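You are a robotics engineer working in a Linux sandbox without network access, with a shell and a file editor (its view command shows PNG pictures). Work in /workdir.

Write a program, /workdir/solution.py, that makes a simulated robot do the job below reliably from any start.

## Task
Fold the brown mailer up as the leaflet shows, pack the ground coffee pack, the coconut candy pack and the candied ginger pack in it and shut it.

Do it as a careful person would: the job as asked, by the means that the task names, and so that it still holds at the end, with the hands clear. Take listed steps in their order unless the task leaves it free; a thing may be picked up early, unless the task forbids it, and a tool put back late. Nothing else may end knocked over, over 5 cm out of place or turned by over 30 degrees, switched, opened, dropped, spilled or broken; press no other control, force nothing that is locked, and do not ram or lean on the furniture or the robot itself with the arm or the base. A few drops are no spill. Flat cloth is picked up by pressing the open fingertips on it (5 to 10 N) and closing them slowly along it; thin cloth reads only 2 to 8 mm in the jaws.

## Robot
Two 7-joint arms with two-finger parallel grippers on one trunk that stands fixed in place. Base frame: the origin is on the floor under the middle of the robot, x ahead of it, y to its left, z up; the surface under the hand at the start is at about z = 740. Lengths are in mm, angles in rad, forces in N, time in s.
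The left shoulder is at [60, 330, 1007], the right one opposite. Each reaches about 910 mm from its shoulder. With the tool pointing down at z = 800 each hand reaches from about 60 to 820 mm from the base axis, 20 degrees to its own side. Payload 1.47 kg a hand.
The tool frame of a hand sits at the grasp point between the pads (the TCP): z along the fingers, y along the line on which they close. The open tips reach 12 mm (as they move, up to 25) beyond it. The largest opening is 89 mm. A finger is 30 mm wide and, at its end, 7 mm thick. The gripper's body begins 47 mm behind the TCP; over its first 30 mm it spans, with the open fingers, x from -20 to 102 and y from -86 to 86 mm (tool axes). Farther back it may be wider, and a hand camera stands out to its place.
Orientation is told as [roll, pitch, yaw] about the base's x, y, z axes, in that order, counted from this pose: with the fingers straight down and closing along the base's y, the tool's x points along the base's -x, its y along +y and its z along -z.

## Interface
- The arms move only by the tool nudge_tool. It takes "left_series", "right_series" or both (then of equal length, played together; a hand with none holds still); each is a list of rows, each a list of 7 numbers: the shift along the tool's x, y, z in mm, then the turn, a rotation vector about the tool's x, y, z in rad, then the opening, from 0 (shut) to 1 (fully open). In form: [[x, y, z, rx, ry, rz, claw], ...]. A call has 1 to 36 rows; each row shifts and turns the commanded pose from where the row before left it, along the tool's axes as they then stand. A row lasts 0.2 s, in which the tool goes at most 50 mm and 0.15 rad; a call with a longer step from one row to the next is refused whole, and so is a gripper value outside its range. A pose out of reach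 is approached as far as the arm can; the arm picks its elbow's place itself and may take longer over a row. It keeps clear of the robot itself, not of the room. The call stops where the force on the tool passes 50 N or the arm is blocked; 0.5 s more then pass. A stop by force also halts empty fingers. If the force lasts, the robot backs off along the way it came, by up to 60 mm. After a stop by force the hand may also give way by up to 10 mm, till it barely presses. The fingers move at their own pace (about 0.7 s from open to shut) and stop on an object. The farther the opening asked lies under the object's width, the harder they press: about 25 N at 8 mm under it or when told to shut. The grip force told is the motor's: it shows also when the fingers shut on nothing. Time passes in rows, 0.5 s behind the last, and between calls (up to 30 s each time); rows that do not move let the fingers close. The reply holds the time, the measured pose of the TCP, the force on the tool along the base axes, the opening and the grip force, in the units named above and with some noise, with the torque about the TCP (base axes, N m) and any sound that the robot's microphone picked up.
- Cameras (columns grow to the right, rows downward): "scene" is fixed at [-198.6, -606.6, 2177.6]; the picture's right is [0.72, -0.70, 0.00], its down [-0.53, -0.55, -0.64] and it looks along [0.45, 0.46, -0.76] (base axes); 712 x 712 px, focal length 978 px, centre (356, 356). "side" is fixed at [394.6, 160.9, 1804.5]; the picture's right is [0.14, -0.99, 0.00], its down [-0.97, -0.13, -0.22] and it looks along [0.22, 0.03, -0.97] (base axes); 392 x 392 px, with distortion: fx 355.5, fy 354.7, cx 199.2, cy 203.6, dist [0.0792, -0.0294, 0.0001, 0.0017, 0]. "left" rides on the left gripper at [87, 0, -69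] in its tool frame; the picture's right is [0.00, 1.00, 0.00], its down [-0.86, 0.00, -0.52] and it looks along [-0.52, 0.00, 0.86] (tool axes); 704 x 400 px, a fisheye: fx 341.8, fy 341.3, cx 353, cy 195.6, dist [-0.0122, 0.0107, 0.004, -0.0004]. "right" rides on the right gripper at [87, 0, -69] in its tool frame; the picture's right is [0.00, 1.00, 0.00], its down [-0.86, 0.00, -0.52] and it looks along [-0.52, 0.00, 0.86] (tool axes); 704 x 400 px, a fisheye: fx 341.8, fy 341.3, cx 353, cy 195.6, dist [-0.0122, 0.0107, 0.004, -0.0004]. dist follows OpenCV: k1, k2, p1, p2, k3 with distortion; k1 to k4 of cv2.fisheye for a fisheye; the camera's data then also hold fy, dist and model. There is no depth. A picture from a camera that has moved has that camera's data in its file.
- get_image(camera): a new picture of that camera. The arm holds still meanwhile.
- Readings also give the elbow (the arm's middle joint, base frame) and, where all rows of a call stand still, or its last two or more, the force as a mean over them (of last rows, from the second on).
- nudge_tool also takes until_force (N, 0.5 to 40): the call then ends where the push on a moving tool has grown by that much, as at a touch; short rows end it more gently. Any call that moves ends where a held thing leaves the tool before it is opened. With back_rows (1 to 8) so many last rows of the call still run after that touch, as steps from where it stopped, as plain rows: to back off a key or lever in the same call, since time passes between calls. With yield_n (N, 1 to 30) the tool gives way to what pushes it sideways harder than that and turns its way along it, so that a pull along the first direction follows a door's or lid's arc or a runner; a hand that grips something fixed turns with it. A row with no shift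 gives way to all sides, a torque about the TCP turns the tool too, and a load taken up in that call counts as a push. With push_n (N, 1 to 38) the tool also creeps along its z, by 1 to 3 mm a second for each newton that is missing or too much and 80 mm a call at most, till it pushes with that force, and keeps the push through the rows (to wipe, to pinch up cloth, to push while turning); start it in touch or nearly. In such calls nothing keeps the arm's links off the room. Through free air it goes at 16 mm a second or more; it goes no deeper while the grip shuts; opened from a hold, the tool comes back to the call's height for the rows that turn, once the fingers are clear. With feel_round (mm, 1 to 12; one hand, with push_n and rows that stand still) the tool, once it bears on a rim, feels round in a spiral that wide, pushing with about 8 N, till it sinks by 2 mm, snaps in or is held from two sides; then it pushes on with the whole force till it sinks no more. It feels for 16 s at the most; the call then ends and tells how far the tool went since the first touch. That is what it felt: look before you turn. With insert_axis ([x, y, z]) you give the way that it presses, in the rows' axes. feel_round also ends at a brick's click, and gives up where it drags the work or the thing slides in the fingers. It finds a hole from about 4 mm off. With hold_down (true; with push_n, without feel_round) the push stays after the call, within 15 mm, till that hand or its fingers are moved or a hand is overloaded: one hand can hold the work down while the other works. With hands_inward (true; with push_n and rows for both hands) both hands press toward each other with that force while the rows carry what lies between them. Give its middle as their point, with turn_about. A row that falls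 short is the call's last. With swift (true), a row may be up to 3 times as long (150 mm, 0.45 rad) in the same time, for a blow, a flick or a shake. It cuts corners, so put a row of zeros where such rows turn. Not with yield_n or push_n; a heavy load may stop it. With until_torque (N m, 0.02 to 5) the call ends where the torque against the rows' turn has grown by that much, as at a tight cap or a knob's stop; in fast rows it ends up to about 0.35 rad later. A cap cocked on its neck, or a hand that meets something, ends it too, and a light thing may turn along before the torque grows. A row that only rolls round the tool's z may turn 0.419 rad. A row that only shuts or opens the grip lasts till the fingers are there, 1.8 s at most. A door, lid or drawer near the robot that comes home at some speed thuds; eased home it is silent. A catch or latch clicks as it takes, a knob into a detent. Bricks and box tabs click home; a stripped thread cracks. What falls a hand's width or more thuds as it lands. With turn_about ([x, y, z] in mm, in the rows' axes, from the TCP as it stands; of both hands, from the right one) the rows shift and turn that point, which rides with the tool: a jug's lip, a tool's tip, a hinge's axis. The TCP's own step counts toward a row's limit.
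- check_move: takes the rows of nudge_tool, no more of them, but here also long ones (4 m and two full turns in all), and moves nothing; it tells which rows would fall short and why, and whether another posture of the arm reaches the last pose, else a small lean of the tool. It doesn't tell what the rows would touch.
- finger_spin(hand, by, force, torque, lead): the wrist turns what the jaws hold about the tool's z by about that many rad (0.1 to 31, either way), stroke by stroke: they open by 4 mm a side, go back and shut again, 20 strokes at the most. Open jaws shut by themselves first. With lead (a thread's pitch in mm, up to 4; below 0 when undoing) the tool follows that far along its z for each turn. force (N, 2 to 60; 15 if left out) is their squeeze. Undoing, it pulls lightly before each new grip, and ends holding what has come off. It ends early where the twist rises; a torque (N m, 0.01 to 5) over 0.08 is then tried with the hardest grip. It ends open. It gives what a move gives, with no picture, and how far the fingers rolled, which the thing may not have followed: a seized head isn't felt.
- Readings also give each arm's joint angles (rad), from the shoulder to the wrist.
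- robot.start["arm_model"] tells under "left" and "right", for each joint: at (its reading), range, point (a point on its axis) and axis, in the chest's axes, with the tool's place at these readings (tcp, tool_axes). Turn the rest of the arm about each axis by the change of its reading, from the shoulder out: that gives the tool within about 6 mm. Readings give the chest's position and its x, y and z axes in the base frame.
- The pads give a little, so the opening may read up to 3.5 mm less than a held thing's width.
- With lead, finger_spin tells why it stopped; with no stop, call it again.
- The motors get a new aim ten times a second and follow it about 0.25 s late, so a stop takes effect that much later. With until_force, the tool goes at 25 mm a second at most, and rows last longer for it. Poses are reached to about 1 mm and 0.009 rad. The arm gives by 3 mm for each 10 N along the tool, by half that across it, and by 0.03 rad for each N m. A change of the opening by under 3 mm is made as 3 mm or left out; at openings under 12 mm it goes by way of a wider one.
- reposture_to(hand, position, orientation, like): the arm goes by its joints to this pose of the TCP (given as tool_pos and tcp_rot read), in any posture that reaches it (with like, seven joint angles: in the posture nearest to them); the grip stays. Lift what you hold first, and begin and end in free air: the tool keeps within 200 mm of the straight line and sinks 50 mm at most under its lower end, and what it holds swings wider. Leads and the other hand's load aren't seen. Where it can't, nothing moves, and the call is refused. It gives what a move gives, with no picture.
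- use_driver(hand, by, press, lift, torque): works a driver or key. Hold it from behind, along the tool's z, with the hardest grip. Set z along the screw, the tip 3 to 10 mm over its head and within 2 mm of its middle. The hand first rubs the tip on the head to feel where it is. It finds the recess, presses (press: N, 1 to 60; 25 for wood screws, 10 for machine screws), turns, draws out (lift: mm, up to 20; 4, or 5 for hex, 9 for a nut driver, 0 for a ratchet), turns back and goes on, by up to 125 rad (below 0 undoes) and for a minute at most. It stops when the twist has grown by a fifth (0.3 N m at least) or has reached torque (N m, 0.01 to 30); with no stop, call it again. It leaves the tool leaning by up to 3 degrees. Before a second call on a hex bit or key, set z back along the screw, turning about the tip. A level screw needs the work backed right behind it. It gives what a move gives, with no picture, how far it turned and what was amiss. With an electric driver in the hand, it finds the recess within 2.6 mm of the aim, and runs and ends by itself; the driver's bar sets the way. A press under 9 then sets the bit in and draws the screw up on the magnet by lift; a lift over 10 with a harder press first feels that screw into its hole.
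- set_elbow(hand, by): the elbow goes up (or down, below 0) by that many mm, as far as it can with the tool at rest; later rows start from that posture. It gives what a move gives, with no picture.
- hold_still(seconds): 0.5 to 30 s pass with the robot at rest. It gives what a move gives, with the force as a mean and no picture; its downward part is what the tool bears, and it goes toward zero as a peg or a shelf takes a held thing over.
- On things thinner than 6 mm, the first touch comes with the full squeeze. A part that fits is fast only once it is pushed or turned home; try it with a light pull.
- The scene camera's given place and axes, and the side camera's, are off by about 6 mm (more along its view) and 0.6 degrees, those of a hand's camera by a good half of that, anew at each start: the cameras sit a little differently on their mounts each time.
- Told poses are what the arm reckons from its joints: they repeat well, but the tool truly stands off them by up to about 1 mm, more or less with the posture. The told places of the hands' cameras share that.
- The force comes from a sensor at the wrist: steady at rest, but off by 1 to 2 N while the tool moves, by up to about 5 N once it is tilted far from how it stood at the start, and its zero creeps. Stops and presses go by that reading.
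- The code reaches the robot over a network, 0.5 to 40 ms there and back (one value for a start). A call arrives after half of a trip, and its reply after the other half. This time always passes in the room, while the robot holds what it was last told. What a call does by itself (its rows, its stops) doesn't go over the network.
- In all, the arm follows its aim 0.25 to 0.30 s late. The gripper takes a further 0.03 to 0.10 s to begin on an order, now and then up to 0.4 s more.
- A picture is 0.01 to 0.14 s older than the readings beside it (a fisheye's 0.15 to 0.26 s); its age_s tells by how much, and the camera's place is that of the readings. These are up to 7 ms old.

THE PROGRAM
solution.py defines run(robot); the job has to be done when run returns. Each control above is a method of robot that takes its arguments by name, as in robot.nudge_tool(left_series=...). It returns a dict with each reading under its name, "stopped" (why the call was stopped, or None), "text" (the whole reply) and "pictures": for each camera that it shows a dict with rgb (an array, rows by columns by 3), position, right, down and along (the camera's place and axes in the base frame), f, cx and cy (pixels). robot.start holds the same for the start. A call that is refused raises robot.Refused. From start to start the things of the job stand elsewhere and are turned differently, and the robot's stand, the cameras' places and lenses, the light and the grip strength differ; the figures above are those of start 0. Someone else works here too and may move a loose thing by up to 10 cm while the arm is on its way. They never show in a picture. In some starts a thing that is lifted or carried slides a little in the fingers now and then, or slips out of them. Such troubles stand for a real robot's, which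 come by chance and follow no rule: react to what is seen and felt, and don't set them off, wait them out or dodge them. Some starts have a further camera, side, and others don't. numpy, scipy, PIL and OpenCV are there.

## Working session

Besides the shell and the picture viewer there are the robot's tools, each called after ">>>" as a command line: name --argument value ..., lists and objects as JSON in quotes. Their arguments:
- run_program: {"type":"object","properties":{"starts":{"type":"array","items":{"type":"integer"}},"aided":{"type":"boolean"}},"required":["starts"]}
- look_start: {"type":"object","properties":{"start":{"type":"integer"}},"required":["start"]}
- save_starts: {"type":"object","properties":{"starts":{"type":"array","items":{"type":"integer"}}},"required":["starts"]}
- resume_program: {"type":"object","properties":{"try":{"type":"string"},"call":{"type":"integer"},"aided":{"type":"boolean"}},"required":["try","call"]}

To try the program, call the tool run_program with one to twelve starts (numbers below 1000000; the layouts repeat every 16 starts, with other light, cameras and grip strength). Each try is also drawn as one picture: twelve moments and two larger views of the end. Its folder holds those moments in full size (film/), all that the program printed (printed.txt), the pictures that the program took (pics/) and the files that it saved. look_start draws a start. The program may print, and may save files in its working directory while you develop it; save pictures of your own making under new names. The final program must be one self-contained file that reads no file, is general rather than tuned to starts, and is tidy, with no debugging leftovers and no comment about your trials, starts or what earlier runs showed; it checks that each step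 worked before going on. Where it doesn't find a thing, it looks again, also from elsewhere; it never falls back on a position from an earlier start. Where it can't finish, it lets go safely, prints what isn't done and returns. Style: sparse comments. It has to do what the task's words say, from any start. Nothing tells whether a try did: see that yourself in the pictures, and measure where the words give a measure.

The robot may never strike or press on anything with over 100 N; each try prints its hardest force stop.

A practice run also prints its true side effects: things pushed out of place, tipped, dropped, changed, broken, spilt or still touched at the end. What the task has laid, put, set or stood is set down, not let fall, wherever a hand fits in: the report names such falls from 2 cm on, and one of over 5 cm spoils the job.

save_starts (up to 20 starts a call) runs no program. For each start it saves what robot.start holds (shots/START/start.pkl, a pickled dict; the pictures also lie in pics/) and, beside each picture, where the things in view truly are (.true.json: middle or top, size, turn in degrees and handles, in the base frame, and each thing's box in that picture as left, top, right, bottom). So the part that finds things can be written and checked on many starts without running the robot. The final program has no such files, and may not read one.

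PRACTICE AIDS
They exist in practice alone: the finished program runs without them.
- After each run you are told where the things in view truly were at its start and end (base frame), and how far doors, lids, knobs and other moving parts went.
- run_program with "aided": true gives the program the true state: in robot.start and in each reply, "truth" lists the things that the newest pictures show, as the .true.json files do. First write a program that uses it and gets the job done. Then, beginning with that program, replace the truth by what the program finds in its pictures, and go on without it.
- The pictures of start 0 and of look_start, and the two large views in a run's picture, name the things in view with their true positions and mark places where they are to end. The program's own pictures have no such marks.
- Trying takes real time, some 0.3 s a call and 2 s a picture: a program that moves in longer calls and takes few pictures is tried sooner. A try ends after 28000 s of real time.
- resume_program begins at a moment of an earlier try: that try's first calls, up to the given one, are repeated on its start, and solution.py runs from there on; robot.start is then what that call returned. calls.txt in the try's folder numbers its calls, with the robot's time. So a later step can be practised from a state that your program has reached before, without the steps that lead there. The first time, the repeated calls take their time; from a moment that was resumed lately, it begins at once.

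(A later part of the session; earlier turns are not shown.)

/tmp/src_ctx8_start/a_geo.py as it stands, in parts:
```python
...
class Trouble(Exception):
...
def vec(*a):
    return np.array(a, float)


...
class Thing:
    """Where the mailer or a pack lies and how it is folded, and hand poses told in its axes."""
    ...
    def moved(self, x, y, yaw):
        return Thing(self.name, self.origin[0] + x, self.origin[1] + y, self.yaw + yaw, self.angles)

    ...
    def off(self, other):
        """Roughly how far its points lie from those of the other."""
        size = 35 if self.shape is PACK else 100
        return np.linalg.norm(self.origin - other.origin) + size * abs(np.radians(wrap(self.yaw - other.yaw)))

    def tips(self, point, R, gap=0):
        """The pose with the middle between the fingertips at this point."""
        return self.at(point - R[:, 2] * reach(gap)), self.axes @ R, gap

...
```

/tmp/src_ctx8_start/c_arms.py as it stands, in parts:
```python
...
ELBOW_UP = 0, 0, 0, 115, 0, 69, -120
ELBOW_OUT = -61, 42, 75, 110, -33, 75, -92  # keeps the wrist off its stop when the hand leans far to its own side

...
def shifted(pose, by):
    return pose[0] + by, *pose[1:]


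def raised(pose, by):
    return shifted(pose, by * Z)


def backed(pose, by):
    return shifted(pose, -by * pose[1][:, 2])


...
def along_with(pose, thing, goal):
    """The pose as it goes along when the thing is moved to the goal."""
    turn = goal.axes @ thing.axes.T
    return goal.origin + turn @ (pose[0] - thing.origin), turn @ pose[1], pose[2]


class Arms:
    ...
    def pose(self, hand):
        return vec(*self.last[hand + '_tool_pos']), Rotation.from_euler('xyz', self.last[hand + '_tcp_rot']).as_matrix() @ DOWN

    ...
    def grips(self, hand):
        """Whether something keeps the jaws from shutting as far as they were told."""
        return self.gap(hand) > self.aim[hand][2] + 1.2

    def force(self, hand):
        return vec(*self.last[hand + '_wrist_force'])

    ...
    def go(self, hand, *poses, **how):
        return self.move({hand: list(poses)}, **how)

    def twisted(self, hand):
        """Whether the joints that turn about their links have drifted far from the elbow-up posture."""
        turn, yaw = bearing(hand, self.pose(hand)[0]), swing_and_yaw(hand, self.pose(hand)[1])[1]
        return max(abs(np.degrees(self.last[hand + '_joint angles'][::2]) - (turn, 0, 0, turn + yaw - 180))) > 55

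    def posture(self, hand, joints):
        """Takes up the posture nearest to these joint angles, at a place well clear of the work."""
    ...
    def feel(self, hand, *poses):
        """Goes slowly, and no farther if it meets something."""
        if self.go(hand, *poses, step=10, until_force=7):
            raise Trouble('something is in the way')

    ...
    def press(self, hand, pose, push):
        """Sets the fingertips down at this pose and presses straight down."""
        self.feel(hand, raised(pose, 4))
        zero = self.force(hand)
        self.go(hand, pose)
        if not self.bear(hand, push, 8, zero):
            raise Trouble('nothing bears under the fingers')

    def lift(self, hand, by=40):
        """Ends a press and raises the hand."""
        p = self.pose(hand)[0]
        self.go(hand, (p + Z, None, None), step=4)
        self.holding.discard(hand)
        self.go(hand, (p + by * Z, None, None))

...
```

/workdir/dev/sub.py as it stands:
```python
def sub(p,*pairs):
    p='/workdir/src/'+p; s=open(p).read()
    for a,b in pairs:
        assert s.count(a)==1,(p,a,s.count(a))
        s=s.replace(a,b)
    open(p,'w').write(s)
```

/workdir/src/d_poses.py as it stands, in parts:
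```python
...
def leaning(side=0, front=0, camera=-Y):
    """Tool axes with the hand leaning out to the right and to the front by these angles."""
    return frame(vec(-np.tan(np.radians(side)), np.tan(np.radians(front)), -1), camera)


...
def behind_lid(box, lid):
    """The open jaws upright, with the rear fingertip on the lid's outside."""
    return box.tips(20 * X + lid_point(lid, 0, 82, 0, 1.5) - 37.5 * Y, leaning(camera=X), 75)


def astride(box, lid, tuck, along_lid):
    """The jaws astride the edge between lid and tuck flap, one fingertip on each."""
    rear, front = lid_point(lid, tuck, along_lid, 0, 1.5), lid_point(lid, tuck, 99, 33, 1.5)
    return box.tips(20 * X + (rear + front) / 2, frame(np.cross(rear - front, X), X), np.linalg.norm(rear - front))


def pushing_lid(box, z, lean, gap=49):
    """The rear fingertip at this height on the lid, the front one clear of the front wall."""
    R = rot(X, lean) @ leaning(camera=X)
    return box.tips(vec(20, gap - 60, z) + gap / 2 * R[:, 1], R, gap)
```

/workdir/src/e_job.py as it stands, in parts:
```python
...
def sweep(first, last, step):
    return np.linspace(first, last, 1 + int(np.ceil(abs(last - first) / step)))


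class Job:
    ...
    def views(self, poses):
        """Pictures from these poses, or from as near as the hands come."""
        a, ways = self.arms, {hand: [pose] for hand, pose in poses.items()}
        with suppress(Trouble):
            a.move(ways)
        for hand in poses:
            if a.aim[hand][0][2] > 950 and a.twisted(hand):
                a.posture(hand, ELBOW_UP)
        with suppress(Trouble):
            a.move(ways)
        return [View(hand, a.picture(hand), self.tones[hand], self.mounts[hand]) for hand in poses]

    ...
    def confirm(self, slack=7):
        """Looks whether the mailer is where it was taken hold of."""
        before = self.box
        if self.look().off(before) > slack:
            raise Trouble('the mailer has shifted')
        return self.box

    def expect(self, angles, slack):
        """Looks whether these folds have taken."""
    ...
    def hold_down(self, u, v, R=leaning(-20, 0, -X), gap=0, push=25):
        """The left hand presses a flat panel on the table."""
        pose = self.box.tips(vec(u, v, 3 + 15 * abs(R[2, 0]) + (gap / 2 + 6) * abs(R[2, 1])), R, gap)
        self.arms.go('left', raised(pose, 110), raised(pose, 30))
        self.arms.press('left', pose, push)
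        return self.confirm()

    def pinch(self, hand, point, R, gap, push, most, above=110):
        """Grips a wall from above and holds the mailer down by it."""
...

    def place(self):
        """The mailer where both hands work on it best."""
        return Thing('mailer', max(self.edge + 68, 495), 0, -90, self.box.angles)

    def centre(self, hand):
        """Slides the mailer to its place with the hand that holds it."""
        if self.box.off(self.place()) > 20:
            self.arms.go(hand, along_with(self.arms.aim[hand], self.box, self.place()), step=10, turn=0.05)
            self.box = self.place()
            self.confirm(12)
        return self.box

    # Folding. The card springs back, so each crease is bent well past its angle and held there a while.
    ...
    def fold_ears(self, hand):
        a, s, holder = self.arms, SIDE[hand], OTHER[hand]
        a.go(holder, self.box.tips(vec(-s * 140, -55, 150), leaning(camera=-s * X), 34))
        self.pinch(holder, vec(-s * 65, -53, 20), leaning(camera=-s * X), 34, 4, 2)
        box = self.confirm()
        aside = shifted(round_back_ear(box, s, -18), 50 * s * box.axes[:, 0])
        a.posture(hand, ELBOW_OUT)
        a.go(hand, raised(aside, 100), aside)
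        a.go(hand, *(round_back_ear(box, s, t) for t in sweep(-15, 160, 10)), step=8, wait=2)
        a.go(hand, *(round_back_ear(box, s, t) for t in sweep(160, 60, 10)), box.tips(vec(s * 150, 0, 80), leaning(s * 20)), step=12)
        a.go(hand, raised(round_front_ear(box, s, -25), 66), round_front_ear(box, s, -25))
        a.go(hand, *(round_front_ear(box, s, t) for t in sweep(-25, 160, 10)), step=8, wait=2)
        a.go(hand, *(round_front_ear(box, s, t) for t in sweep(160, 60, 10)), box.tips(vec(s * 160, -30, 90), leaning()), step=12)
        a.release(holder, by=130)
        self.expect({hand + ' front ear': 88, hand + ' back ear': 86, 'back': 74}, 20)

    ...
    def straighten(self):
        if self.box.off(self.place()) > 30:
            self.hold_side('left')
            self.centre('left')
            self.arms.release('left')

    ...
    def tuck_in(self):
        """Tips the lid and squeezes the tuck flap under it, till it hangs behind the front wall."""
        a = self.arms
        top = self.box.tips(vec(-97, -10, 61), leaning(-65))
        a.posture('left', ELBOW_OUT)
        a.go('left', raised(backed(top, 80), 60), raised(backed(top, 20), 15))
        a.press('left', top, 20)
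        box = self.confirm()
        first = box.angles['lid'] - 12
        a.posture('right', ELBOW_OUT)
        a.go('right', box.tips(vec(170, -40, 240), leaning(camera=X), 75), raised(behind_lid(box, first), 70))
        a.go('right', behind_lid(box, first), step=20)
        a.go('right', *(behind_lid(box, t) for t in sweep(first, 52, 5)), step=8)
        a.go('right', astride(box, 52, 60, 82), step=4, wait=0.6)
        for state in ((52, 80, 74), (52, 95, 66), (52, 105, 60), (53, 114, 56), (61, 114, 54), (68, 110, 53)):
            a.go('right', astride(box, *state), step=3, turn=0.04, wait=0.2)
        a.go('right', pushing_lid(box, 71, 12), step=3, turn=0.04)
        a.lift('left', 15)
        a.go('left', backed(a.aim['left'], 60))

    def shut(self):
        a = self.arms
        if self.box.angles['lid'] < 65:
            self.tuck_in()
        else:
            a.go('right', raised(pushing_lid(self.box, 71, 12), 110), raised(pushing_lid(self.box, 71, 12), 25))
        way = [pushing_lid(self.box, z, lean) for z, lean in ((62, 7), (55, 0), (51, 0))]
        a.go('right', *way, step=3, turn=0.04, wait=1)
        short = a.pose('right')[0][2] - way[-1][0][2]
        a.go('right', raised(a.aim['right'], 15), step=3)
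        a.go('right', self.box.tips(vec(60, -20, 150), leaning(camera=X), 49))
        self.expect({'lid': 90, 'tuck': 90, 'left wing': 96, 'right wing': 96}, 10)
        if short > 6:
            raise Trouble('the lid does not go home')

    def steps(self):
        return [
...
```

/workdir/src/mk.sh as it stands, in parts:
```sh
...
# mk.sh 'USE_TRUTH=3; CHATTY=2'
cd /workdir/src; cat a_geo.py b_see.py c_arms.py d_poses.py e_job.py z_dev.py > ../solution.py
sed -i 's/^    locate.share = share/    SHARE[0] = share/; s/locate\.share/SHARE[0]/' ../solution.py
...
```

```bash
cd /workdir
python3 - <<'E'
import sys; sys.path.insert(0,'dev')
from sub import sub
sub('c_arms.py',("ELBOW_OUT = -61, 42, 75, 110, -33, 75, -92 ","ELBOW_OUT = -85, 20, 95, 108, -20, 75, -105 "))
sub('e_job.py',
('''        for hand in poses:
            if a.aim[hand][0][2] > 950 and a.twisted(hand):
                a.posture(hand, ELBOW_UP)
''','''        for hand, joints in itertools.product(poses, (ELBOW_UP, ELBOW_OUT, ELBOW_UP)):
            if a.aim[hand][0][2] > 950 and a.twisted(hand):
                a.posture(hand, joints)
'''),
('''    def place(self):
        """The mailer where both hands work on it best."""
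        return Thing('mailer', max(self.edge + 68, 495), 0, -90, self.box.angles)

    def centre(self, hand):
        """Slides the mailer to its place with the hand that holds it."""
        if self.box.off(self.place()) > 20:
            self.arms.go(hand, along_with(self.arms.aim[hand], self.box, self.place()), step=10, turn=0.05)
            self.box = self.place()
            self.confirm(12)
        return self.box
''','''    def place(self, holder):
        """The mailer where the free hand works on it best: the left elbow has to keep off the shelf on the wall."""
        return Thing('mailer', np.clip(self.edge + 110, 495, 610), -50 * (holder == 'right'), -90, self.box.angles)

    def centre(self, holder):
        """Slides the mailer to its place with the hand that holds it."""
        place = self.place(holder)
        if self.box.off(place) > 20:
            self.arms.go(holder, along_with(self.arms.aim[holder], self.box, place), step=10, turn=0.05)
            self.box = place
            self.confirm(12)
        return self.box

    def hold_rim(self):
        """Presses on the left wall's top, just clear of the wing. A nudge first brings the wall to a known place."""
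        a, box, R = self.arms, self.box, leaning(-65, 0, Y)
        aside = box.tips(vec(-125, 8, 42), R)
        a.go('left', shifted(aside, 130 * Z - 70 * box.axes[:, 0]), raised(aside, 30))
        a.feel('left', aside, box.tips(vec(-110, 8, 42), R))
        a.go('left', box.tips(vec(-101.5, 8, 42), R), step=2, wait=0.2)
        pushed = (a.pose('left')[0] - box.tips(vec(-106.5, 8, 42), R)[0]) @ box.axes[:, 0]
        box = self.box = box.moved(*pushed * box.axes[:2, 0], 0)
        a.go('left', *(box.tips(vec(*point), R) for point in ((-115, 8, 42), (-115, -10, 72), (-95.5, -10, 72))), step=12)
        a.press('left', box.tips(vec(-95.5, -10, 61), R), 20)
        return self.confirm()
'''),
('''        box = self.confirm()
        aside = shifted(round_back_ear''','''        self.confirm()
        box = self.centre(holder)
        aside = shifted(round_back_ear'''),
("if self.box.off(self.place()) > 30:","if self.box.off(self.place('left')) > 30:"),
('''        top = self.box.tips(vec(-97, -10, 61), leaning(-65))
        a.posture('left', ELBOW_OUT)
        a.go('left', raised(backed(top, 80), 60), raised(backed(top, 20), 15))
        a.press('left', top, 20)
        box = self.confirm()
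        first = box.angles['lid'] - 12
        a.posture('right', ELBOW_OUT)
        a.go('right', box.tips(vec(170, -40, 240), leaning(camera=X), 75), raised(behind_lid(box, first), 70))
        a.go('right', behind_lid(box, first), step=20)
        a.go('right', *(behind_lid(box, t) for t in sweep(first, 52, 5)), step=8)
        a.go('right', astride(box, 52, 60, 82), step=4, wait=0.6)
        for state in ((52, 80, 74), (52, 95, 66), (52, 105, 60), (53, 114, 56), (61, 114, 54), (68, 110, 53)):
            a.go('right', astride(box, *state), step=3, turn=0.04, wait=0.2)
        a.go('right', pushing_lid(box, 71, 12), step=3, turn=0.04)
        a.lift('left', 15)
        a.go('left', backed(a.aim['left'], 60))
''','''        box = self.hold_rim()
        first = box.angles['lid'] - 12
        a.posture('right', ELBOW_OUT)
        a.go('right', box.tips(vec(170, -40, 240), leaning(camera=X), 75), raised(behind_lid(box, first), 70))
        zero = a.force('right')

        def work(*poses, **how):
            if a.force('left')[2] < 8:
                raise Trouble('the holding hand has slipped')
            a.go('right', *poses, **how)
            if np.linalg.norm(a.force('right') - zero) > 12:
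                raise Trouble('the lid jams')

        work(behind_lid(box, first), step=20)
        work(*(behind_lid(box, t) for t in sweep(first, 52, 5)), step=8)
        work(astride(box, 52, 60, 82), step=4, wait=0.6)
        for state in ((52, 80, 74), (52, 95, 66), (52, 105, 60), (53, 114, 56), (61, 114, 54), (68, 110, 53)):
            work(astride(box, *state), step=3, turn=0.04, wait=0.2)
        a.go('right', pushing_lid(box, 71, 12), step=3, turn=0.04)
        a.lift('left', 10)
        a.go('left', backed(a.aim['left'], 60))
        a.go('right', *(pushing_lid(box, z, lean) for z, lean in ((62, 7), (55, 0), (52, 0))), step=3, turn=0.04, wait=0.4)
        if a.grips('right') or np.linalg.norm(a.force('right') - zero) > 20:
            raise Trouble('the lid jams')
        a.go('right', raised(a.aim['right'], 15), step=3)
        a.go('right', box.tips(vec(60, -20, 150), leaning(camera=X), 49))
'''),
('''        else:
            a.go('right', raised(pushing_lid(self.box, 71, 12), 110), raised(pushing_lid(self.box, 71, 12), 25))
        way = [pushing_lid(self.box, z, lean) for z, lean in ((62, 7), (55, 0), (51, 0))]
        a.go('right', *way, step=3, turn=0.04, wait=1)
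        short = a.pose('right')[0][2] - way[-1][0][2]
        a.go('right', raised(a.aim['right'], 15), step=3)
        a.go('right', self.box.tips(vec(60, -20, 150), leaning(camera=X), 49))
        self.expect({'lid': 90, 'tuck': 90, 'left wing': 96, 'right wing': 96}, 10)
        if short > 6:
            raise Trouble('the lid does not go home')
''','''            self.expect({'lid': 90, 'tuck': 90}, 20)
        top = self.box.tips(vec(0, -25, 56), leaning(camera=X))
        a.go('right', raised(top, 130), raised(top, 40))
        a.press('right', top, 10)
        short = a.pose('right')[0][2] - top[0][2]
        a.lift('right', 130)
        if short > 3:
            raise Trouble('the lid does not go home')
        self.expect({'lid': 90}, 10)
'''))
E
python3 dev/mock.py 229 430 > /tmp/a & python3 dev/mock.py 380 531 > /tmp/b; wait; cat /tmp/a /tmp/b
```

```text
#### edge 229.0 y 0
  crease the back wall   l J7:0
  fold the back wall     l J4:11
  fold the left ears     l J7:11
  fold the left ears     r J7:9
  fold the right ears    r J7:7
  fold the left side     r J7:9
  put the coffee pack in l J7:11
  put the coconut pack i r J7:11
  put the ginger pack in r J7:7
  fold the left wing     r J7:6
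  fold the right wing    r J7:10
  TROUBLE shut the lid the holding hand has slipped
#### edge 430.0 y 0
  crease the back wall   l J7:0
  crease the back wall   r fast 41 in reach_under_front
  fold the left ears     l J7:10
  fold the left ears     r J7:5
  fold the right ears    r J7:6
  fold the left side     l SHELF 42 curl_side [ 160  540 1193]
  fold the left side     r J7:8
  fold the right side    r J7:11
  put the coffee pack in l J7:12
  put the coconut pack i l J7:12
  put the ginger pack in l J7:12
  put the ginger pack in r J7:8
  fold the left wing     r J7:4
  TROUBLE shut the lid the holding hand has slipped
#### edge 380.0 y 0
  crease the back wall   l J7:0 swing [(171, 1009)] SHELF 59 posture [ 167  559 1164]
  fold the left ears     l J7:11
  fold the left ears     r J7:5
  fold the right ears    r J7:7
  fold the left side     l SHELF 49 curl_side [ 132  559 1183]
  fold the left side     r J7:9
  put the coffee pack in l J7:10
  put the coconut pack i l J7:11
  put the coconut pack i r J7:11
  put the ginger pack in l J7:11
  put the ginger pack in r J7:3
  fold the left wing     r J7:4
  fold the right wing    r J7:8
  TROUBLE shut the lid the holding hand has slipped
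#### edge 531.0 y 0
  fold the left ears     l J7:6 SHELF 32 fold_ears [ 210  493 1206]
  fold the left ears     r J7:8
  fold the right ears    r J7:3
  fold the left side     l SHELF 3 curl_side [ 197  518 1192]
  fold the left side     r J7:8
  fold the right side    r J7:11
  TROUBLE put the ginger pack in the ginger pack lies out of reach
  fold the left wing     l SHELF 45 fold_wing [ 210  486 1211]
  TROUBLE shut the lid the holding hand has slipped
```

```bash
cd /workdir; wc -l src/*.py; cat src/mk.sh; cat src/e_job.py
```

```text
  166 src/a_geo.py
  176 src/b_see.py
  227 src/c_arms.py
  175 src/d_poses.py
  493 src/e_job.py
  176 src/z_dev.py
 1413 total
#!/bin/bash
# mk.sh 'USE_TRUTH=3; CHATTY=2'
cd /workdir/src; cat a_geo.py b_see.py c_arms.py d_poses.py e_job.py z_dev.py > ../solution.py
sed -i 's/^    locate.share = share/    SHARE[0] = share/; s/locate\.share/SHARE[0]/' ../solution.py
echo "SHARE = [0]; USE_TRUTH = 0; CHATTY = 1; SAVE = True; RESUME = None; UNTIL = None; RETRY = True; $1" >> ../solution.py
python3 -m py_compile ../solution.py && echo ok


# ---------------------------------------------------------------- the job

def sweep(first, last, step):
    return np.linspace(first, last, 1 + int(np.ceil(abs(last - first) / step)))


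class Job:
    def __init__(self, robot):
        self.arms = Arms(robot)
        self.tones = {hand: table_tone(self.arms.picture(hand)['rgb']) for hand in SIDE}
        self.mounts = {hand: np.zeros(6) for hand in SIDE}
        self.box, self.edge, self.packs, self.packed = Thing('mailer', 560, 0, 0), None, {}, []

    def views(self, poses):
        """Pictures from these poses, or from as near as the hands come."""
        a, ways = self.arms, {hand: [pose] for hand, pose in poses.items()}
        with suppress(Trouble):
            a.move(ways)
        for hand, joints in itertools.product(poses, (ELBOW_UP, ELBOW_OUT, ELBOW_UP)):
            if a.aim[hand][0][2] > 950 and a.twisted(hand):
                a.posture(hand, joints)
        with suppress(Trouble):
            a.move(ways)
        return [View(hand, a.picture(hand), self.tones[hand], self.mounts[hand]) for hand in poses]

    def overview(self, x):
        """Pictures of the whole table, first looking ahead and then to the sides."""
        return [view for place, yaw in (((max(x - 150, 300), 200, 1080), 0), ((x, 230, 1050), 90))
                for view in self.views({hand: (vec(1, -s, 1) * place, yawed(hand, yaw), 0) for hand, s in SIDE.items()})]

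    def survey(self):
        box = locate(self.box, self.views(dict.fromkeys(SIDE, STAY)), (), 300, 300, 180) or self.box
        views = self.overview(np.clip(box.origin[0] - 30, 330, 620))
        box = locate(box, views, (), 300, 300, 180)
        if not box:
            raise Trouble('the blank is not to be seen')
        self.box = fit(box, views, (), self.mounts)[0]
        self.edge = table_edge(views[2:])
        for name in PACKS:
            self.find(name, views)

    def find(self, name, views=None):
        views = views or self.overview(self.edge + 130)
        self.packs[name] = locate(Thing(name, self.edge + 220, 0, 0), views, (), 200, 560, 90)
        if not self.packs[name]:
            raise Trouble(f'the {name} is not to be seen')

    def calibrate(self):
        """Finds how the cameras sit, from the flat blank seen with each hand turned three ways."""
        box = self.look()
        views = []
        for point, lean, camera in ((vec(150, -60, 230), 0, -Y), (vec(150, 130, 210), 25, Y), (vec(130, 40, 220), 0, X)):
            views += self.views({hand: box.tips(point * vec(s, 1, 1), leaning(0, lean, camera * vec(s, 1, 1)))
                                 for hand, s in SIDE.items()})
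        self.box = fit(box, views, (), self.mounts)[0]

    def look(self, hands=SIDE):
        """Finds the mailer again with the hands that are free."""
        loose = {name: 3 if angle == 90 else 8 if angle else 2 for name, angle in self.box.angles.items() if name != 'base'}
        x, y = self.box.faces().mean(0)[:2]
        for back, apart, z in ((110, 170, 980), (150, 240, 1080)):
            self.seen = self.views({hand: (vec(max(x - back, 240), np.clip(y - SIDE[hand] * apart, -270, 270), z), DOWN, 0)
                                    for hand in hands if hand not in self.arms.holding})
            box = locate(self.box, self.seen, loose)
            if box:
                self.box = box.folded(self.box.angles)
                return self.box
        raise Trouble('the mailer is not to be seen')

    def confirm(self, slack=7):
        """Looks whether the mailer is where it was taken hold of."""
        before = self.box
        if self.look().off(before) > slack:
            raise Trouble('the mailer has shifted')
        return self.box

    def expect(self, angles, slack):
        """Looks whether these folds have taken."""
        self.box = self.box.folded(angles)
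        self.look()
        for name, angle in angles.items():
            seen = bend(self.box, name, self.seen)
            if seen < angle - slack:
                self.box = self.box.folded({name: seen})
                raise Trouble(f'the {name} stands at {seen:.0f} degrees only')

    # Packs

    def take(self, name, **choice):
        """Grips a pack, looking again on the way. Returns the hand and the pack as it lay."""
        a = self.arms
        for _ in range(6):
            grips = list(pack_grips(self.packs[name], **choice))
            if not grips:
                raise Trouble(f'the {name} lies out of reach')
            hand, pose, width, _ = min(grips, key=lambda grip: grip[3])
            guess = self.packs[name]
            a.move({hand: [(None, None, pose[2])], OTHER[hand]: [home(OTHER[hand])]})
            pack = locate(guess, self.views({hand: backed(pose, 110)}), turn=90)
            if not pack:
                self.find(name)
                continue
            pack = self.packs[name] = pack.moved(0, 0, 180 * (abs(wrap(pack.yaw - guess.yaw)) > 90))
            if pack.off(guess) > 25:
                continue
            pose = along_with(pose, guess, pack)
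            a.go(hand, backed(pose, 35))
            if not a.go(hand, pose, step=10, until_force=6):
                a.jaws(hand, width - 3)
                if a.grips(hand) and a.gap(hand) < width + 2:
                    return hand, pack
            a.jaws(hand, pose[2])
            a.go(hand, backed(pose, 110))
        raise Trouble(f'the {name} could not be gripped')

    def set_down(self, hand, pose):
        """Sets a pack on the table and leaves it. Returns whether it was still in the jaws."""
        a = self.arms
        a.go(hand, raised(pose, 27), raised(pose, 12), step=25)
        a.go(hand, raised(pose, -2), step=2, until_force=3)
        held = a.grips(hand)
        a.release(hand, min(a.gap(hand) + 20, JAWS), 110)
        return held

    def park(self, name):
        """Sets a pack aside if it lies in the way or is hard to reach."""
        a, pack = self.arms, self.packs[name]
        middle = self.box.at(55 * Y)[1]
        if min(abs(pack.origin[1] - middle), abs(pack.origin[1])) > 300 and any(pack_grips(pack)):
            return
        hand, pack = self.take(name, leans=(12, 25, 35, -25, -35, -50), widths=(44, 70))
        y = np.clip(310 - SIDE[hand] * middle, 420, 460)
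        spots = [vec(self.edge + x, -SIDE[hand] * (y + out), TABLE) for out, x in itertools.product((0, 100), (70, 170))]
        others = [self.packs[other].origin for other in PACKS if other != name]
        spot = max(spots, key=lambda spot: min(99, *(np.linalg.norm(spot - other) for other in others)))
        grip = a.aim[hand]
        a.go(hand, raised(grip, 27), step=25)
        held = self.set_down(hand, shifted(grip, spot - pack.origin))
        self.packs[name] = pack.moved(*(spot - pack.origin)[:2], 0)
        if not held:
            self.find(name)
            raise Trouble(f'the {name} slipped')

    def pack(self, name, u):
        a = self.arms
        hand, pack = self.take(name)
        grip = a.aim[hand]

        def holding(*point):
            return *self.box.tips(vec(*point), leaning(0, 12), 44)[:2], None

        beside = holding(SIDE[hand] * 240, -10, 40)
        a.go(hand, raised(grip, 27), beside, step=30)
        self.look([OTHER[hand]])
        if not a.grips(hand):
            a.go(hand, raised(beside, 150))
            self.find(name)
            raise Trouble(f'the {name} slipped')
        end, over = holding(u, 3, 13), holding(0.85 * u, 3, 13)
        a.go(hand, raised(beside, 45), backed(over, 72), backed(over, 62), step=25)
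        if not a.go(hand, backed(over, 12), raised(end, 10), step=10, until_force=6):
            a.go(hand, raised(end, -3), step=2, until_force=3)
        if a.pose(hand)[0][2] > end[0][2] + 12:
            a.go(hand, backed(over, 72), raised(beside, 45), step=25)
            self.set_down(hand, grip)
            raise Trouble(f'the {name} did not go in')
        held = a.grips(hand)
        a.jaws(hand, 48)
        a.go(hand, raised(end, 18), backed(over, 40), backed(over, 110), step=20)
        self.look()
        self.packs[name] = Thing(name, *self.box.at(vec(u, 3, 0))[:2], self.box.yaw)
        if not held and coloured(self.packs[name], self.seen) < 0.6:
            self.find(name)
            raise Trouble(f'the {name} slipped')

    # Holding and moving the mailer

    def slide_to_edge(self):
        """Drags the blank till its front wall overhangs the table's edge, as far as the robot's stand leaves room."""
        a, front = self.arms, max(self.edge - 45, 209)
        for _ in range(12):
            box = self.look()
            turn, shift = wrap(-90 - box.yaw), vec(front + 160, 0, TABLE) - box.at(55 * Y)
            if abs(turn) < 4 and abs(box.at(vec(35, -105, 0))[0] - front) < 6 and abs(shift[1]) < 45:
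                return
            shift[1] -= np.clip(shift[1], -25, 25)
            ways, goal = stroke(box, shift, turn, self.edge)
            a.move({hand: [raised(way[0], 140), raised(way[0], 30)] for hand, way in ways.items()})
            for hand, way in ways.items():
                a.press(hand, way[0], 10)
            a.move({hand: [shifted(pose, a.aim[hand][0] - way[0][0]) for pose in way[1:]] for hand, way in ways.items()}, step=12)
            self.box = goal.folded(self.box.angles)
            for hand in SIDE:
                a.lift(hand, 140)
        raise Trouble('the blank could not be brought to the edge')

    def hold_down(self, u, v, R=leaning(-20, 0, -X), gap=0, push=25):
        """The left hand presses a flat panel on the table."""
        pose = self.box.tips(vec(u, v, 3 + 15 * abs(R[2, 0]) + (gap / 2 + 6) * abs(R[2, 1])), R, gap)
        self.arms.go('left', raised(pose, 110), raised(pose, 30))
        self.arms.press('left', pose, push)
        return self.confirm()

    def pinch(self, hand, point, R, gap, push, most, above=110):
        """Grips a wall from above and holds the mailer down by it."""
        a, pose = self.arms, (*self.box.tips(point, R, 6)[:2], gap)
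        a.go(hand, backed(pose, above), backed(pose, min(above, 42)))
        a.feel(hand, pose)
        a.jaws(hand, 0)
        if a.gap(hand) < 1.5:
            raise Trouble('the jaws missed the wall')
        a.bear(hand, push, most)

    def hold_side(self, hand):
        self.pinch(hand, vec(SIDE[hand] * 99.5, -15, 34), leaning(0, 20), 28, 5, 4)
        return self.confirm()

    def hold_ears(self, hand):
        """Grips two ears by their tips and drags them down, which stands the long walls upright, a degree to the mm.
        A first go brings both walls to the same lean."""
        a, tips = self.arms, vec(SIDE[hand] * 100, 3.5, 25)
        self.pinch(hand, tips + 2 * Z, leaning(0, 10), 40, 30, 14)
        a.release(hand, 30, 15)
        self.pinch(hand, tips, leaning(0, 10), 30, 30, 7, 5)
        a.go(hand, (*a.pose(hand), None), step=3)
        self.box = self.box.folded({name: 90 for name in MAILER if 'front' in name or 'back' in name})
        self.confirm()

    def place(self, holder):
        """The mailer where the free hand works on it best: the left elbow has to keep off the shelf on the wall."""
        return Thing('mailer', np.clip(self.edge + 110, 495, 610), -50 * (holder == 'right'), -90, self.box.angles)

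    def centre(self, holder):
        """Slides the mailer to its place with the hand that holds it."""
        place = self.place(holder)
        if self.box.off(place) > 20:
            self.arms.go(holder, along_with(self.arms.aim[holder], self.box, place), step=10, turn=0.05)
            self.box = place
            self.confirm(12)
        return self.box

    def hold_rim(self):
        """Presses on the left wall's top, just clear of the wing. A nudge first brings the wall to a known place."""
        a, box, R = self.arms, self.box, leaning(-65, 0, Y)
        aside = box.tips(vec(-125, 8, 42), R)
        a.go('left', shifted(aside, 130 * Z - 70 * box.axes[:, 0]), raised(aside, 30))
        a.feel('left', aside, box.tips(vec(-110, 8, 42), R))
        a.go('left', box.tips(vec(-101.5, 8, 42), R), step=2, wait=0.2)
        pushed = (a.pose('left')[0] - box.tips(vec(-106.5, 8, 42), R)[0]) @ box.axes[:, 0]
        box = self.box = box.moved(*pushed * box.axes[:2, 0], 0)
        a.go('left', *(box.tips(vec(*point), R) for point in ((-115, 8, 42), (-115, -10, 72), (-95.5, -10, 72))), step=12)
        a.press('left', box.tips(vec(-95.5, -10, 61), R), 20)
        return self.confirm()

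    # Folding. The card springs back, so each crease is bent well past its angle and held there a while.

    def reach_under_front(self):
        """Lowers the right hand's fingers past the front wall's edge, and returns that pose."""
        room = np.clip(self.box.at(vec(35, -105, 0))[0] - 199, 4, 20)
        pose = flank(self.box, vec(35, -105 - room, 0))
        self.arms.go('right', raised(backed(pose, 40), 90), backed(pose, 40))
        self.arms.feel('right', pose)
        return pose

    def bend_back(self, first, most, seconds):
        a, box = self.arms, self.box
        aside, clear = 55 * box.axes[:, 0], box.tips(vec(240, 20, 140), leaning(35, 0, Y))
        a.go('right', clear, shifted(round_back(box, first), aside + 60 * Z), shifted(round_back(box, first), aside))
        a.go('right', *(round_back(box, t) for t in sweep(first, most, 4.5)), step=12, wait=seconds)
        a.go('right', *(round_back(box, t) for t in sweep(most, 0.45 * most, 4.5)),
             shifted(round_back(box, 0.45 * most), aside), step=14)
        a.go('right', clear)

    def start_back(self):
        """Lifts the base about the back crease, so that the back wall will stand off the table, and bends that on."""
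        a = self.arms
        self.slide_to_edge()
        if self.box.angles['back'] < 20:
            box = self.hold_down(-15, 78)
            way_in = self.reach_under_front()
            a.go('right', *(under_front(box, t) for t in sweep(0, 65, 5)), step=10, wait=2)
            a.go('right', *(under_front(box, t) for t in sweep(60, 0, 5)), way_in, backed(way_in, 40), step=15)
            a.go('right', raised(backed(way_in, 40), 110), home('right'))
            a.lift('left', 70)
            self.box = box.folded({'back': 30})
        self.hold_down(-15, -25, leaning(-10, 25, -X))
        self.bend_back(15, 110, 2)
        a.lift('left', 70)
        self.expect({'back': 55}, 15)

    def fold_front(self):
        a = self.arms
        self.slide_to_edge()
        box = self.hold_down(-15, 10)
        self.reach_under_front()
        a.go('right', *(round_front(box, t) for t in sweep(0, 146, 10)), step=6, wait=7)
        a.go('right', *(round_front(box, t) for t in sweep(130, 60, 10)), step=8)
        a.go('right', raised(a.aim['right'], 80), home('right'))
        a.lift('left', 90)
        self.expect({'front': 82}, 15)

    def fold_back(self):
        self.hold_down(-185, 0, gap=76, push=30)
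        self.bend_back(45, 146, 7)
        self.arms.lift('left', 120)
        self.expect({'back': 80}, 12)

    def fold_ears(self, hand):
        a, s, holder = self.arms, SIDE[hand], OTHER[hand]
        a.go(holder, self.box.tips(vec(-s * 140, -55, 150), leaning(camera=-s * X), 34))
        self.pinch(holder, vec(-s * 65, -53, 20), leaning(camera=-s * X), 34, 4, 2)
        self.confirm()
        box = self.centre(holder)
        aside = shifted(round_back_ear(box, s, -18), 50 * s * box.axes[:, 0])
        a.posture(hand, ELBOW_OUT)
        a.go(hand, raised(aside, 100), aside)
        a.go(hand, *(round_back_ear(box, s, t) for t in sweep(-15, 160, 10)), step=8, wait=2)
        a.go(hand, *(round_back_ear(box, s, t) for t in sweep(160, 60, 10)), box.tips(vec(s * 150, 0, 80), leaning(s * 20)), step=12)
        a.go(hand, raised(round_front_ear(box, s, -25), 66), round_front_ear(box, s, -25))
        a.go(hand, *(round_front_ear(box, s, t) for t in sweep(-25, 160, 10)), step=8, wait=2)
        a.go(hand, *(round_front_ear(box, s, t) for t in sweep(160, 60, 10)), box.tips(vec(s * 160, -30, 90), leaning()), step=12)
        a.release(holder, by=130)
        self.expect({hand + ' front ear': 88, hand + ' back ear': 86, 'back': 74}, 20)

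    def roll_side(self, hand):
        """Raises the outer wall over the ears, rolls the inner one down behind them and presses its tab home."""
        a, s, holder = self.arms, SIDE[hand], OTHER[hand]
        if self.box.angles[holder + ' outer']:
            self.hold_side(holder)
        else:
            self.hold_ears(holder)
        box = self.centre(holder)
        a.posture(hand, ELBOW_OUT)
        if box.angles[hand + ' outer']:
            around = pinching_side(box, s, 64, 42, 142)
            a.go(hand, raised(around, 110), raised(around, 40))
            a.feel(hand, around)
            a.go(hand, pinching_side(box, s, 64, 47), pinching_side(box, s, 40, 47), step=4, wait=0.4)
        else:
            self.curl_side(hand)
        clicks = a.clicks
        a.go(hand, pinching_side(box, s, 36, 26), pinching_side(box, s, 33, 17), step=3, wait=0.4)
        a.go(hand, *(pinching_side(box, s, gap, 18) for gap in (28, 22, 18)), step=8, wait=0.4)
        a.go(hand, wringing_side(box, s, 5, 22), step=3, wait=0.8)
        a.go(hand, wringing_side(box, s, 14, 16), step=2, turn=0.03)
        a.bear(hand, 25, 7)
        a.release(hand, 34)
        top = box.tips(vec(s * 98.5, 0, 60), leaning(0, 12))
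        a.go(hand, raised(top, 15), wait=0.4)
        a.press(hand, top, 22)
        for push in (30, 38):
            if a.clicks == clicks:
                a.bear(hand, push, 8)
        a.lift(hand, 30)
        if a.clicks == clicks:
            raise Trouble('the tab did not click')
        self.box = box.folded({hand + ' outer': 90, hand + ' top': 90, hand + ' inner': 90})
        a.release(holder)
        self.expect({hand + ' outer': 90}, 15)

    def curl_side(self, hand):
        """Raises the outer wall from below and tips the inner one over it, ending with the jaws astride both."""
        a, s, box = self.arms, SIDE[hand], self.box
        level, below = a.aim[OTHER[hand]], raising_side(box, s, 18)
        aside = shifted(below, 30 * s * box.axes[:, 0])
        a.go(hand, raised(aside, 100), raised(aside, 25))
        a.feel(hand, aside)
        # The holder tips the mailer up to let the finger under.
        a.go(OTHER[hand], swung(level, box.at(-103 * s * X), box.axes[:, 1], -9 * s), turn=0.02, wait=0.4)
        a.go(hand, below, step=8)
        a.go(OTHER[hand], level, turn=0.02)
        a.go(hand, *(raising_side(box, s, t) for t in sweep(18, 90, 6)), step=10)
        a.go(hand, *(tipping_side(box, s, t, 18) for t in sweep(0, 105, 5)), step=8, wait=3)
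        a.go(hand, tipping_side(box, s, 90, 18), tipping_side(box, s, 88, 36),
             *(rolling_side(box, s, 90, gap) for gap in sweep(0, 60, 10)), step=4)
        a.go(hand, *(rolling_side(box, s, t, np.interp(t, (115, 130, 140), (60, 46, 38))) for t in sweep(95, 140, 5)), step=8)
        self.box = box.folded({hand + ' outer': 52, hand + ' top': 53, hand + ' inner': 62})

    def straighten(self):
        if self.box.off(self.place('left')) > 30:
            self.hold_side('left')
            self.centre('left')
            self.arms.release('left')

    def fold_wing(self, hand):
        a, s = self.arms, SIDE[hand]
        box = self.hold_side(OTHER[hand])
        aside = shifted(round_wing(box, s, -20), 40 * s * box.axes[:, 0])
        a.posture(hand, ELBOW_OUT)
        a.go(hand, raised(aside, 40), aside)
        a.go(hand, *(round_wing(box, s, t) for t in sweep(-20, 185, 10)), step=8, wait=3)
        a.go(hand, *(round_wing(box, s, t) for t in sweep(185, 75, 10)), box.tips(vec(s * 160, -20, 150), leaning(s * 20, 10)), step=12)
        a.release(OTHER[hand], 28)
        self.expect({hand + ' wing': 96}, 15)

    def crease_tuck(self):
        a = self.arms
        box = self.hold_side('left')
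        a.posture('right', ELBOW_OUT)
        a.go('right', shifted(on_tuck(box, 0, 0, 40, 90), 100 * box.axes[:, 0]), on_tuck(box, 0, 0, 40, 80))
        a.feel('right', on_tuck(box, 0, 0, 40))
        a.jaws('right', 0)
        a.go('right', *(on_tuck(box, -t / 5.1, t, 0) for t in sweep(0, 112, 7)), step=10, wait=7)
        a.go('right', *(on_tuck(box, t / 2 - 22, 112 - t, 0) for t in sweep(0, 45, 5)), step=10)
        a.jaws('right', 30)
        a.go('right', on_tuck(box, 0, 67, 30, 75), step=15)
        a.go('right', box.tips(vec(140, -50, 230), leaning(20, camera=-X)))
        a.release('left', 28)
        self.expect({'tuck': 64}, 20)

    def tuck_in(self):
        """Tips the lid and squeezes the tuck flap under it, till it hangs behind the front wall."""
        a = self.arms
        box = self.hold_rim()
        first = box.angles['lid'] - 12
        a.posture('right', ELBOW_OUT)
        a.go('right', box.tips(vec(170, -40, 240), leaning(camera=X), 75), raised(behind_lid(box, first), 70))
        zero = a.force('right')

        def work(*poses, **how):
            if a.force('left')[2] < 8:
                raise Trouble('the holding hand has slipped')
            a.go('right', *poses, **how)
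            if np.linalg.norm(a.force('right') - zero) > 12:
                raise Trouble('the lid jams')

        work(behind_lid(box, first), step=20)
        work(*(behind_lid(box, t) for t in sweep(first, 52, 5)), step=8)
        work(astride(box, 52, 60, 82), step=4, wait=0.6)
        for state in ((52, 80, 74), (52, 95, 66), (52, 105, 60), (53, 114, 56), (61, 114, 54), (68, 110, 53)):
            work(astride(box, *state), step=3, turn=0.04, wait=0.2)
        a.go('right', pushing_lid(box, 71, 12), step=3, turn=0.04)
        a.lift('left', 10)
        a.go('left', backed(a.aim['left'], 60))
        a.go('right', *(pushing_lid(box, z, lean) for z, lean in ((62, 7), (55, 0), (52, 0))), step=3, turn=0.04, wait=0.4)
        if a.grips('right') or np.linalg.norm(a.force('right') - zero) > 20:
            raise Trouble('the lid jams')
        a.go('right', raised(a.aim['right'], 15), step=3)
        a.go('right', box.tips(vec(60, -20, 150), leaning(camera=X), 49))

    def shut(self):
        a = self.arms
        if self.box.angles['lid'] < 65:
            self.tuck_in()
            self.expect({'lid': 90, 'tuck': 90}, 20)
        top = self.box.tips(vec(0, -25, 56), leaning(camera=X))
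        a.go('right', raised(top, 130), raised(top, 40))
        a.press('right', top, 10)
        short = a.pose('right')[0][2] - top[0][2]
        a.lift('right', 130)
        if short > 3:
            raise Trouble('the lid does not go home')
        self.expect({'lid': 90}, 10)

    def steps(self):
        return [
            ('find the things', self.survey),
            *((f'set the {name} aside', self.park, name) for name in PACKS),
            ('bring the blank to the edge', self.slide_to_edge),
            ('set up the cameras', self.calibrate),
            ('crease the back wall', self.start_back),
            ('fold the front wall', self.fold_front),
            ('fold the back wall', self.fold_back),
            *((f'fold the {hand} ears', self.fold_ears, hand) for hand in SIDE),
            *((f'fold the {hand} side', self.roll_side, hand) for hand in SIDE),
            ('set the mailer straight', self.straighten),
            *((f'put the {name} in', self.pack, name, u) for name, u in zip(PACKS, (-57, 57, 0))),
            *((f'fold the {hand} wing', self.fold_wing, hand) for hand in SIDE),
            ('crease the tuck flap', self.crease_tuck),
            ('shut the lid', self.shut),
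        ]

    def manage(self, name, step, *details):
        for attempt in range(3):
            try:
                if attempt and self.edge:
                    self.look()
                step(*details)
                return True
            except Trouble as trouble:
                print(f'Trying to {name}: {trouble}')
                self.arms.back_off()
        return False


def run(robot):
    job = Job(robot)
    left = job.steps()
    while left and job.manage(*left[0]):
        left.pop(0)
    print('Not done: ' + ', '.join(step[0] for step in left) if left else 'The mailer is packed and shut.')
```

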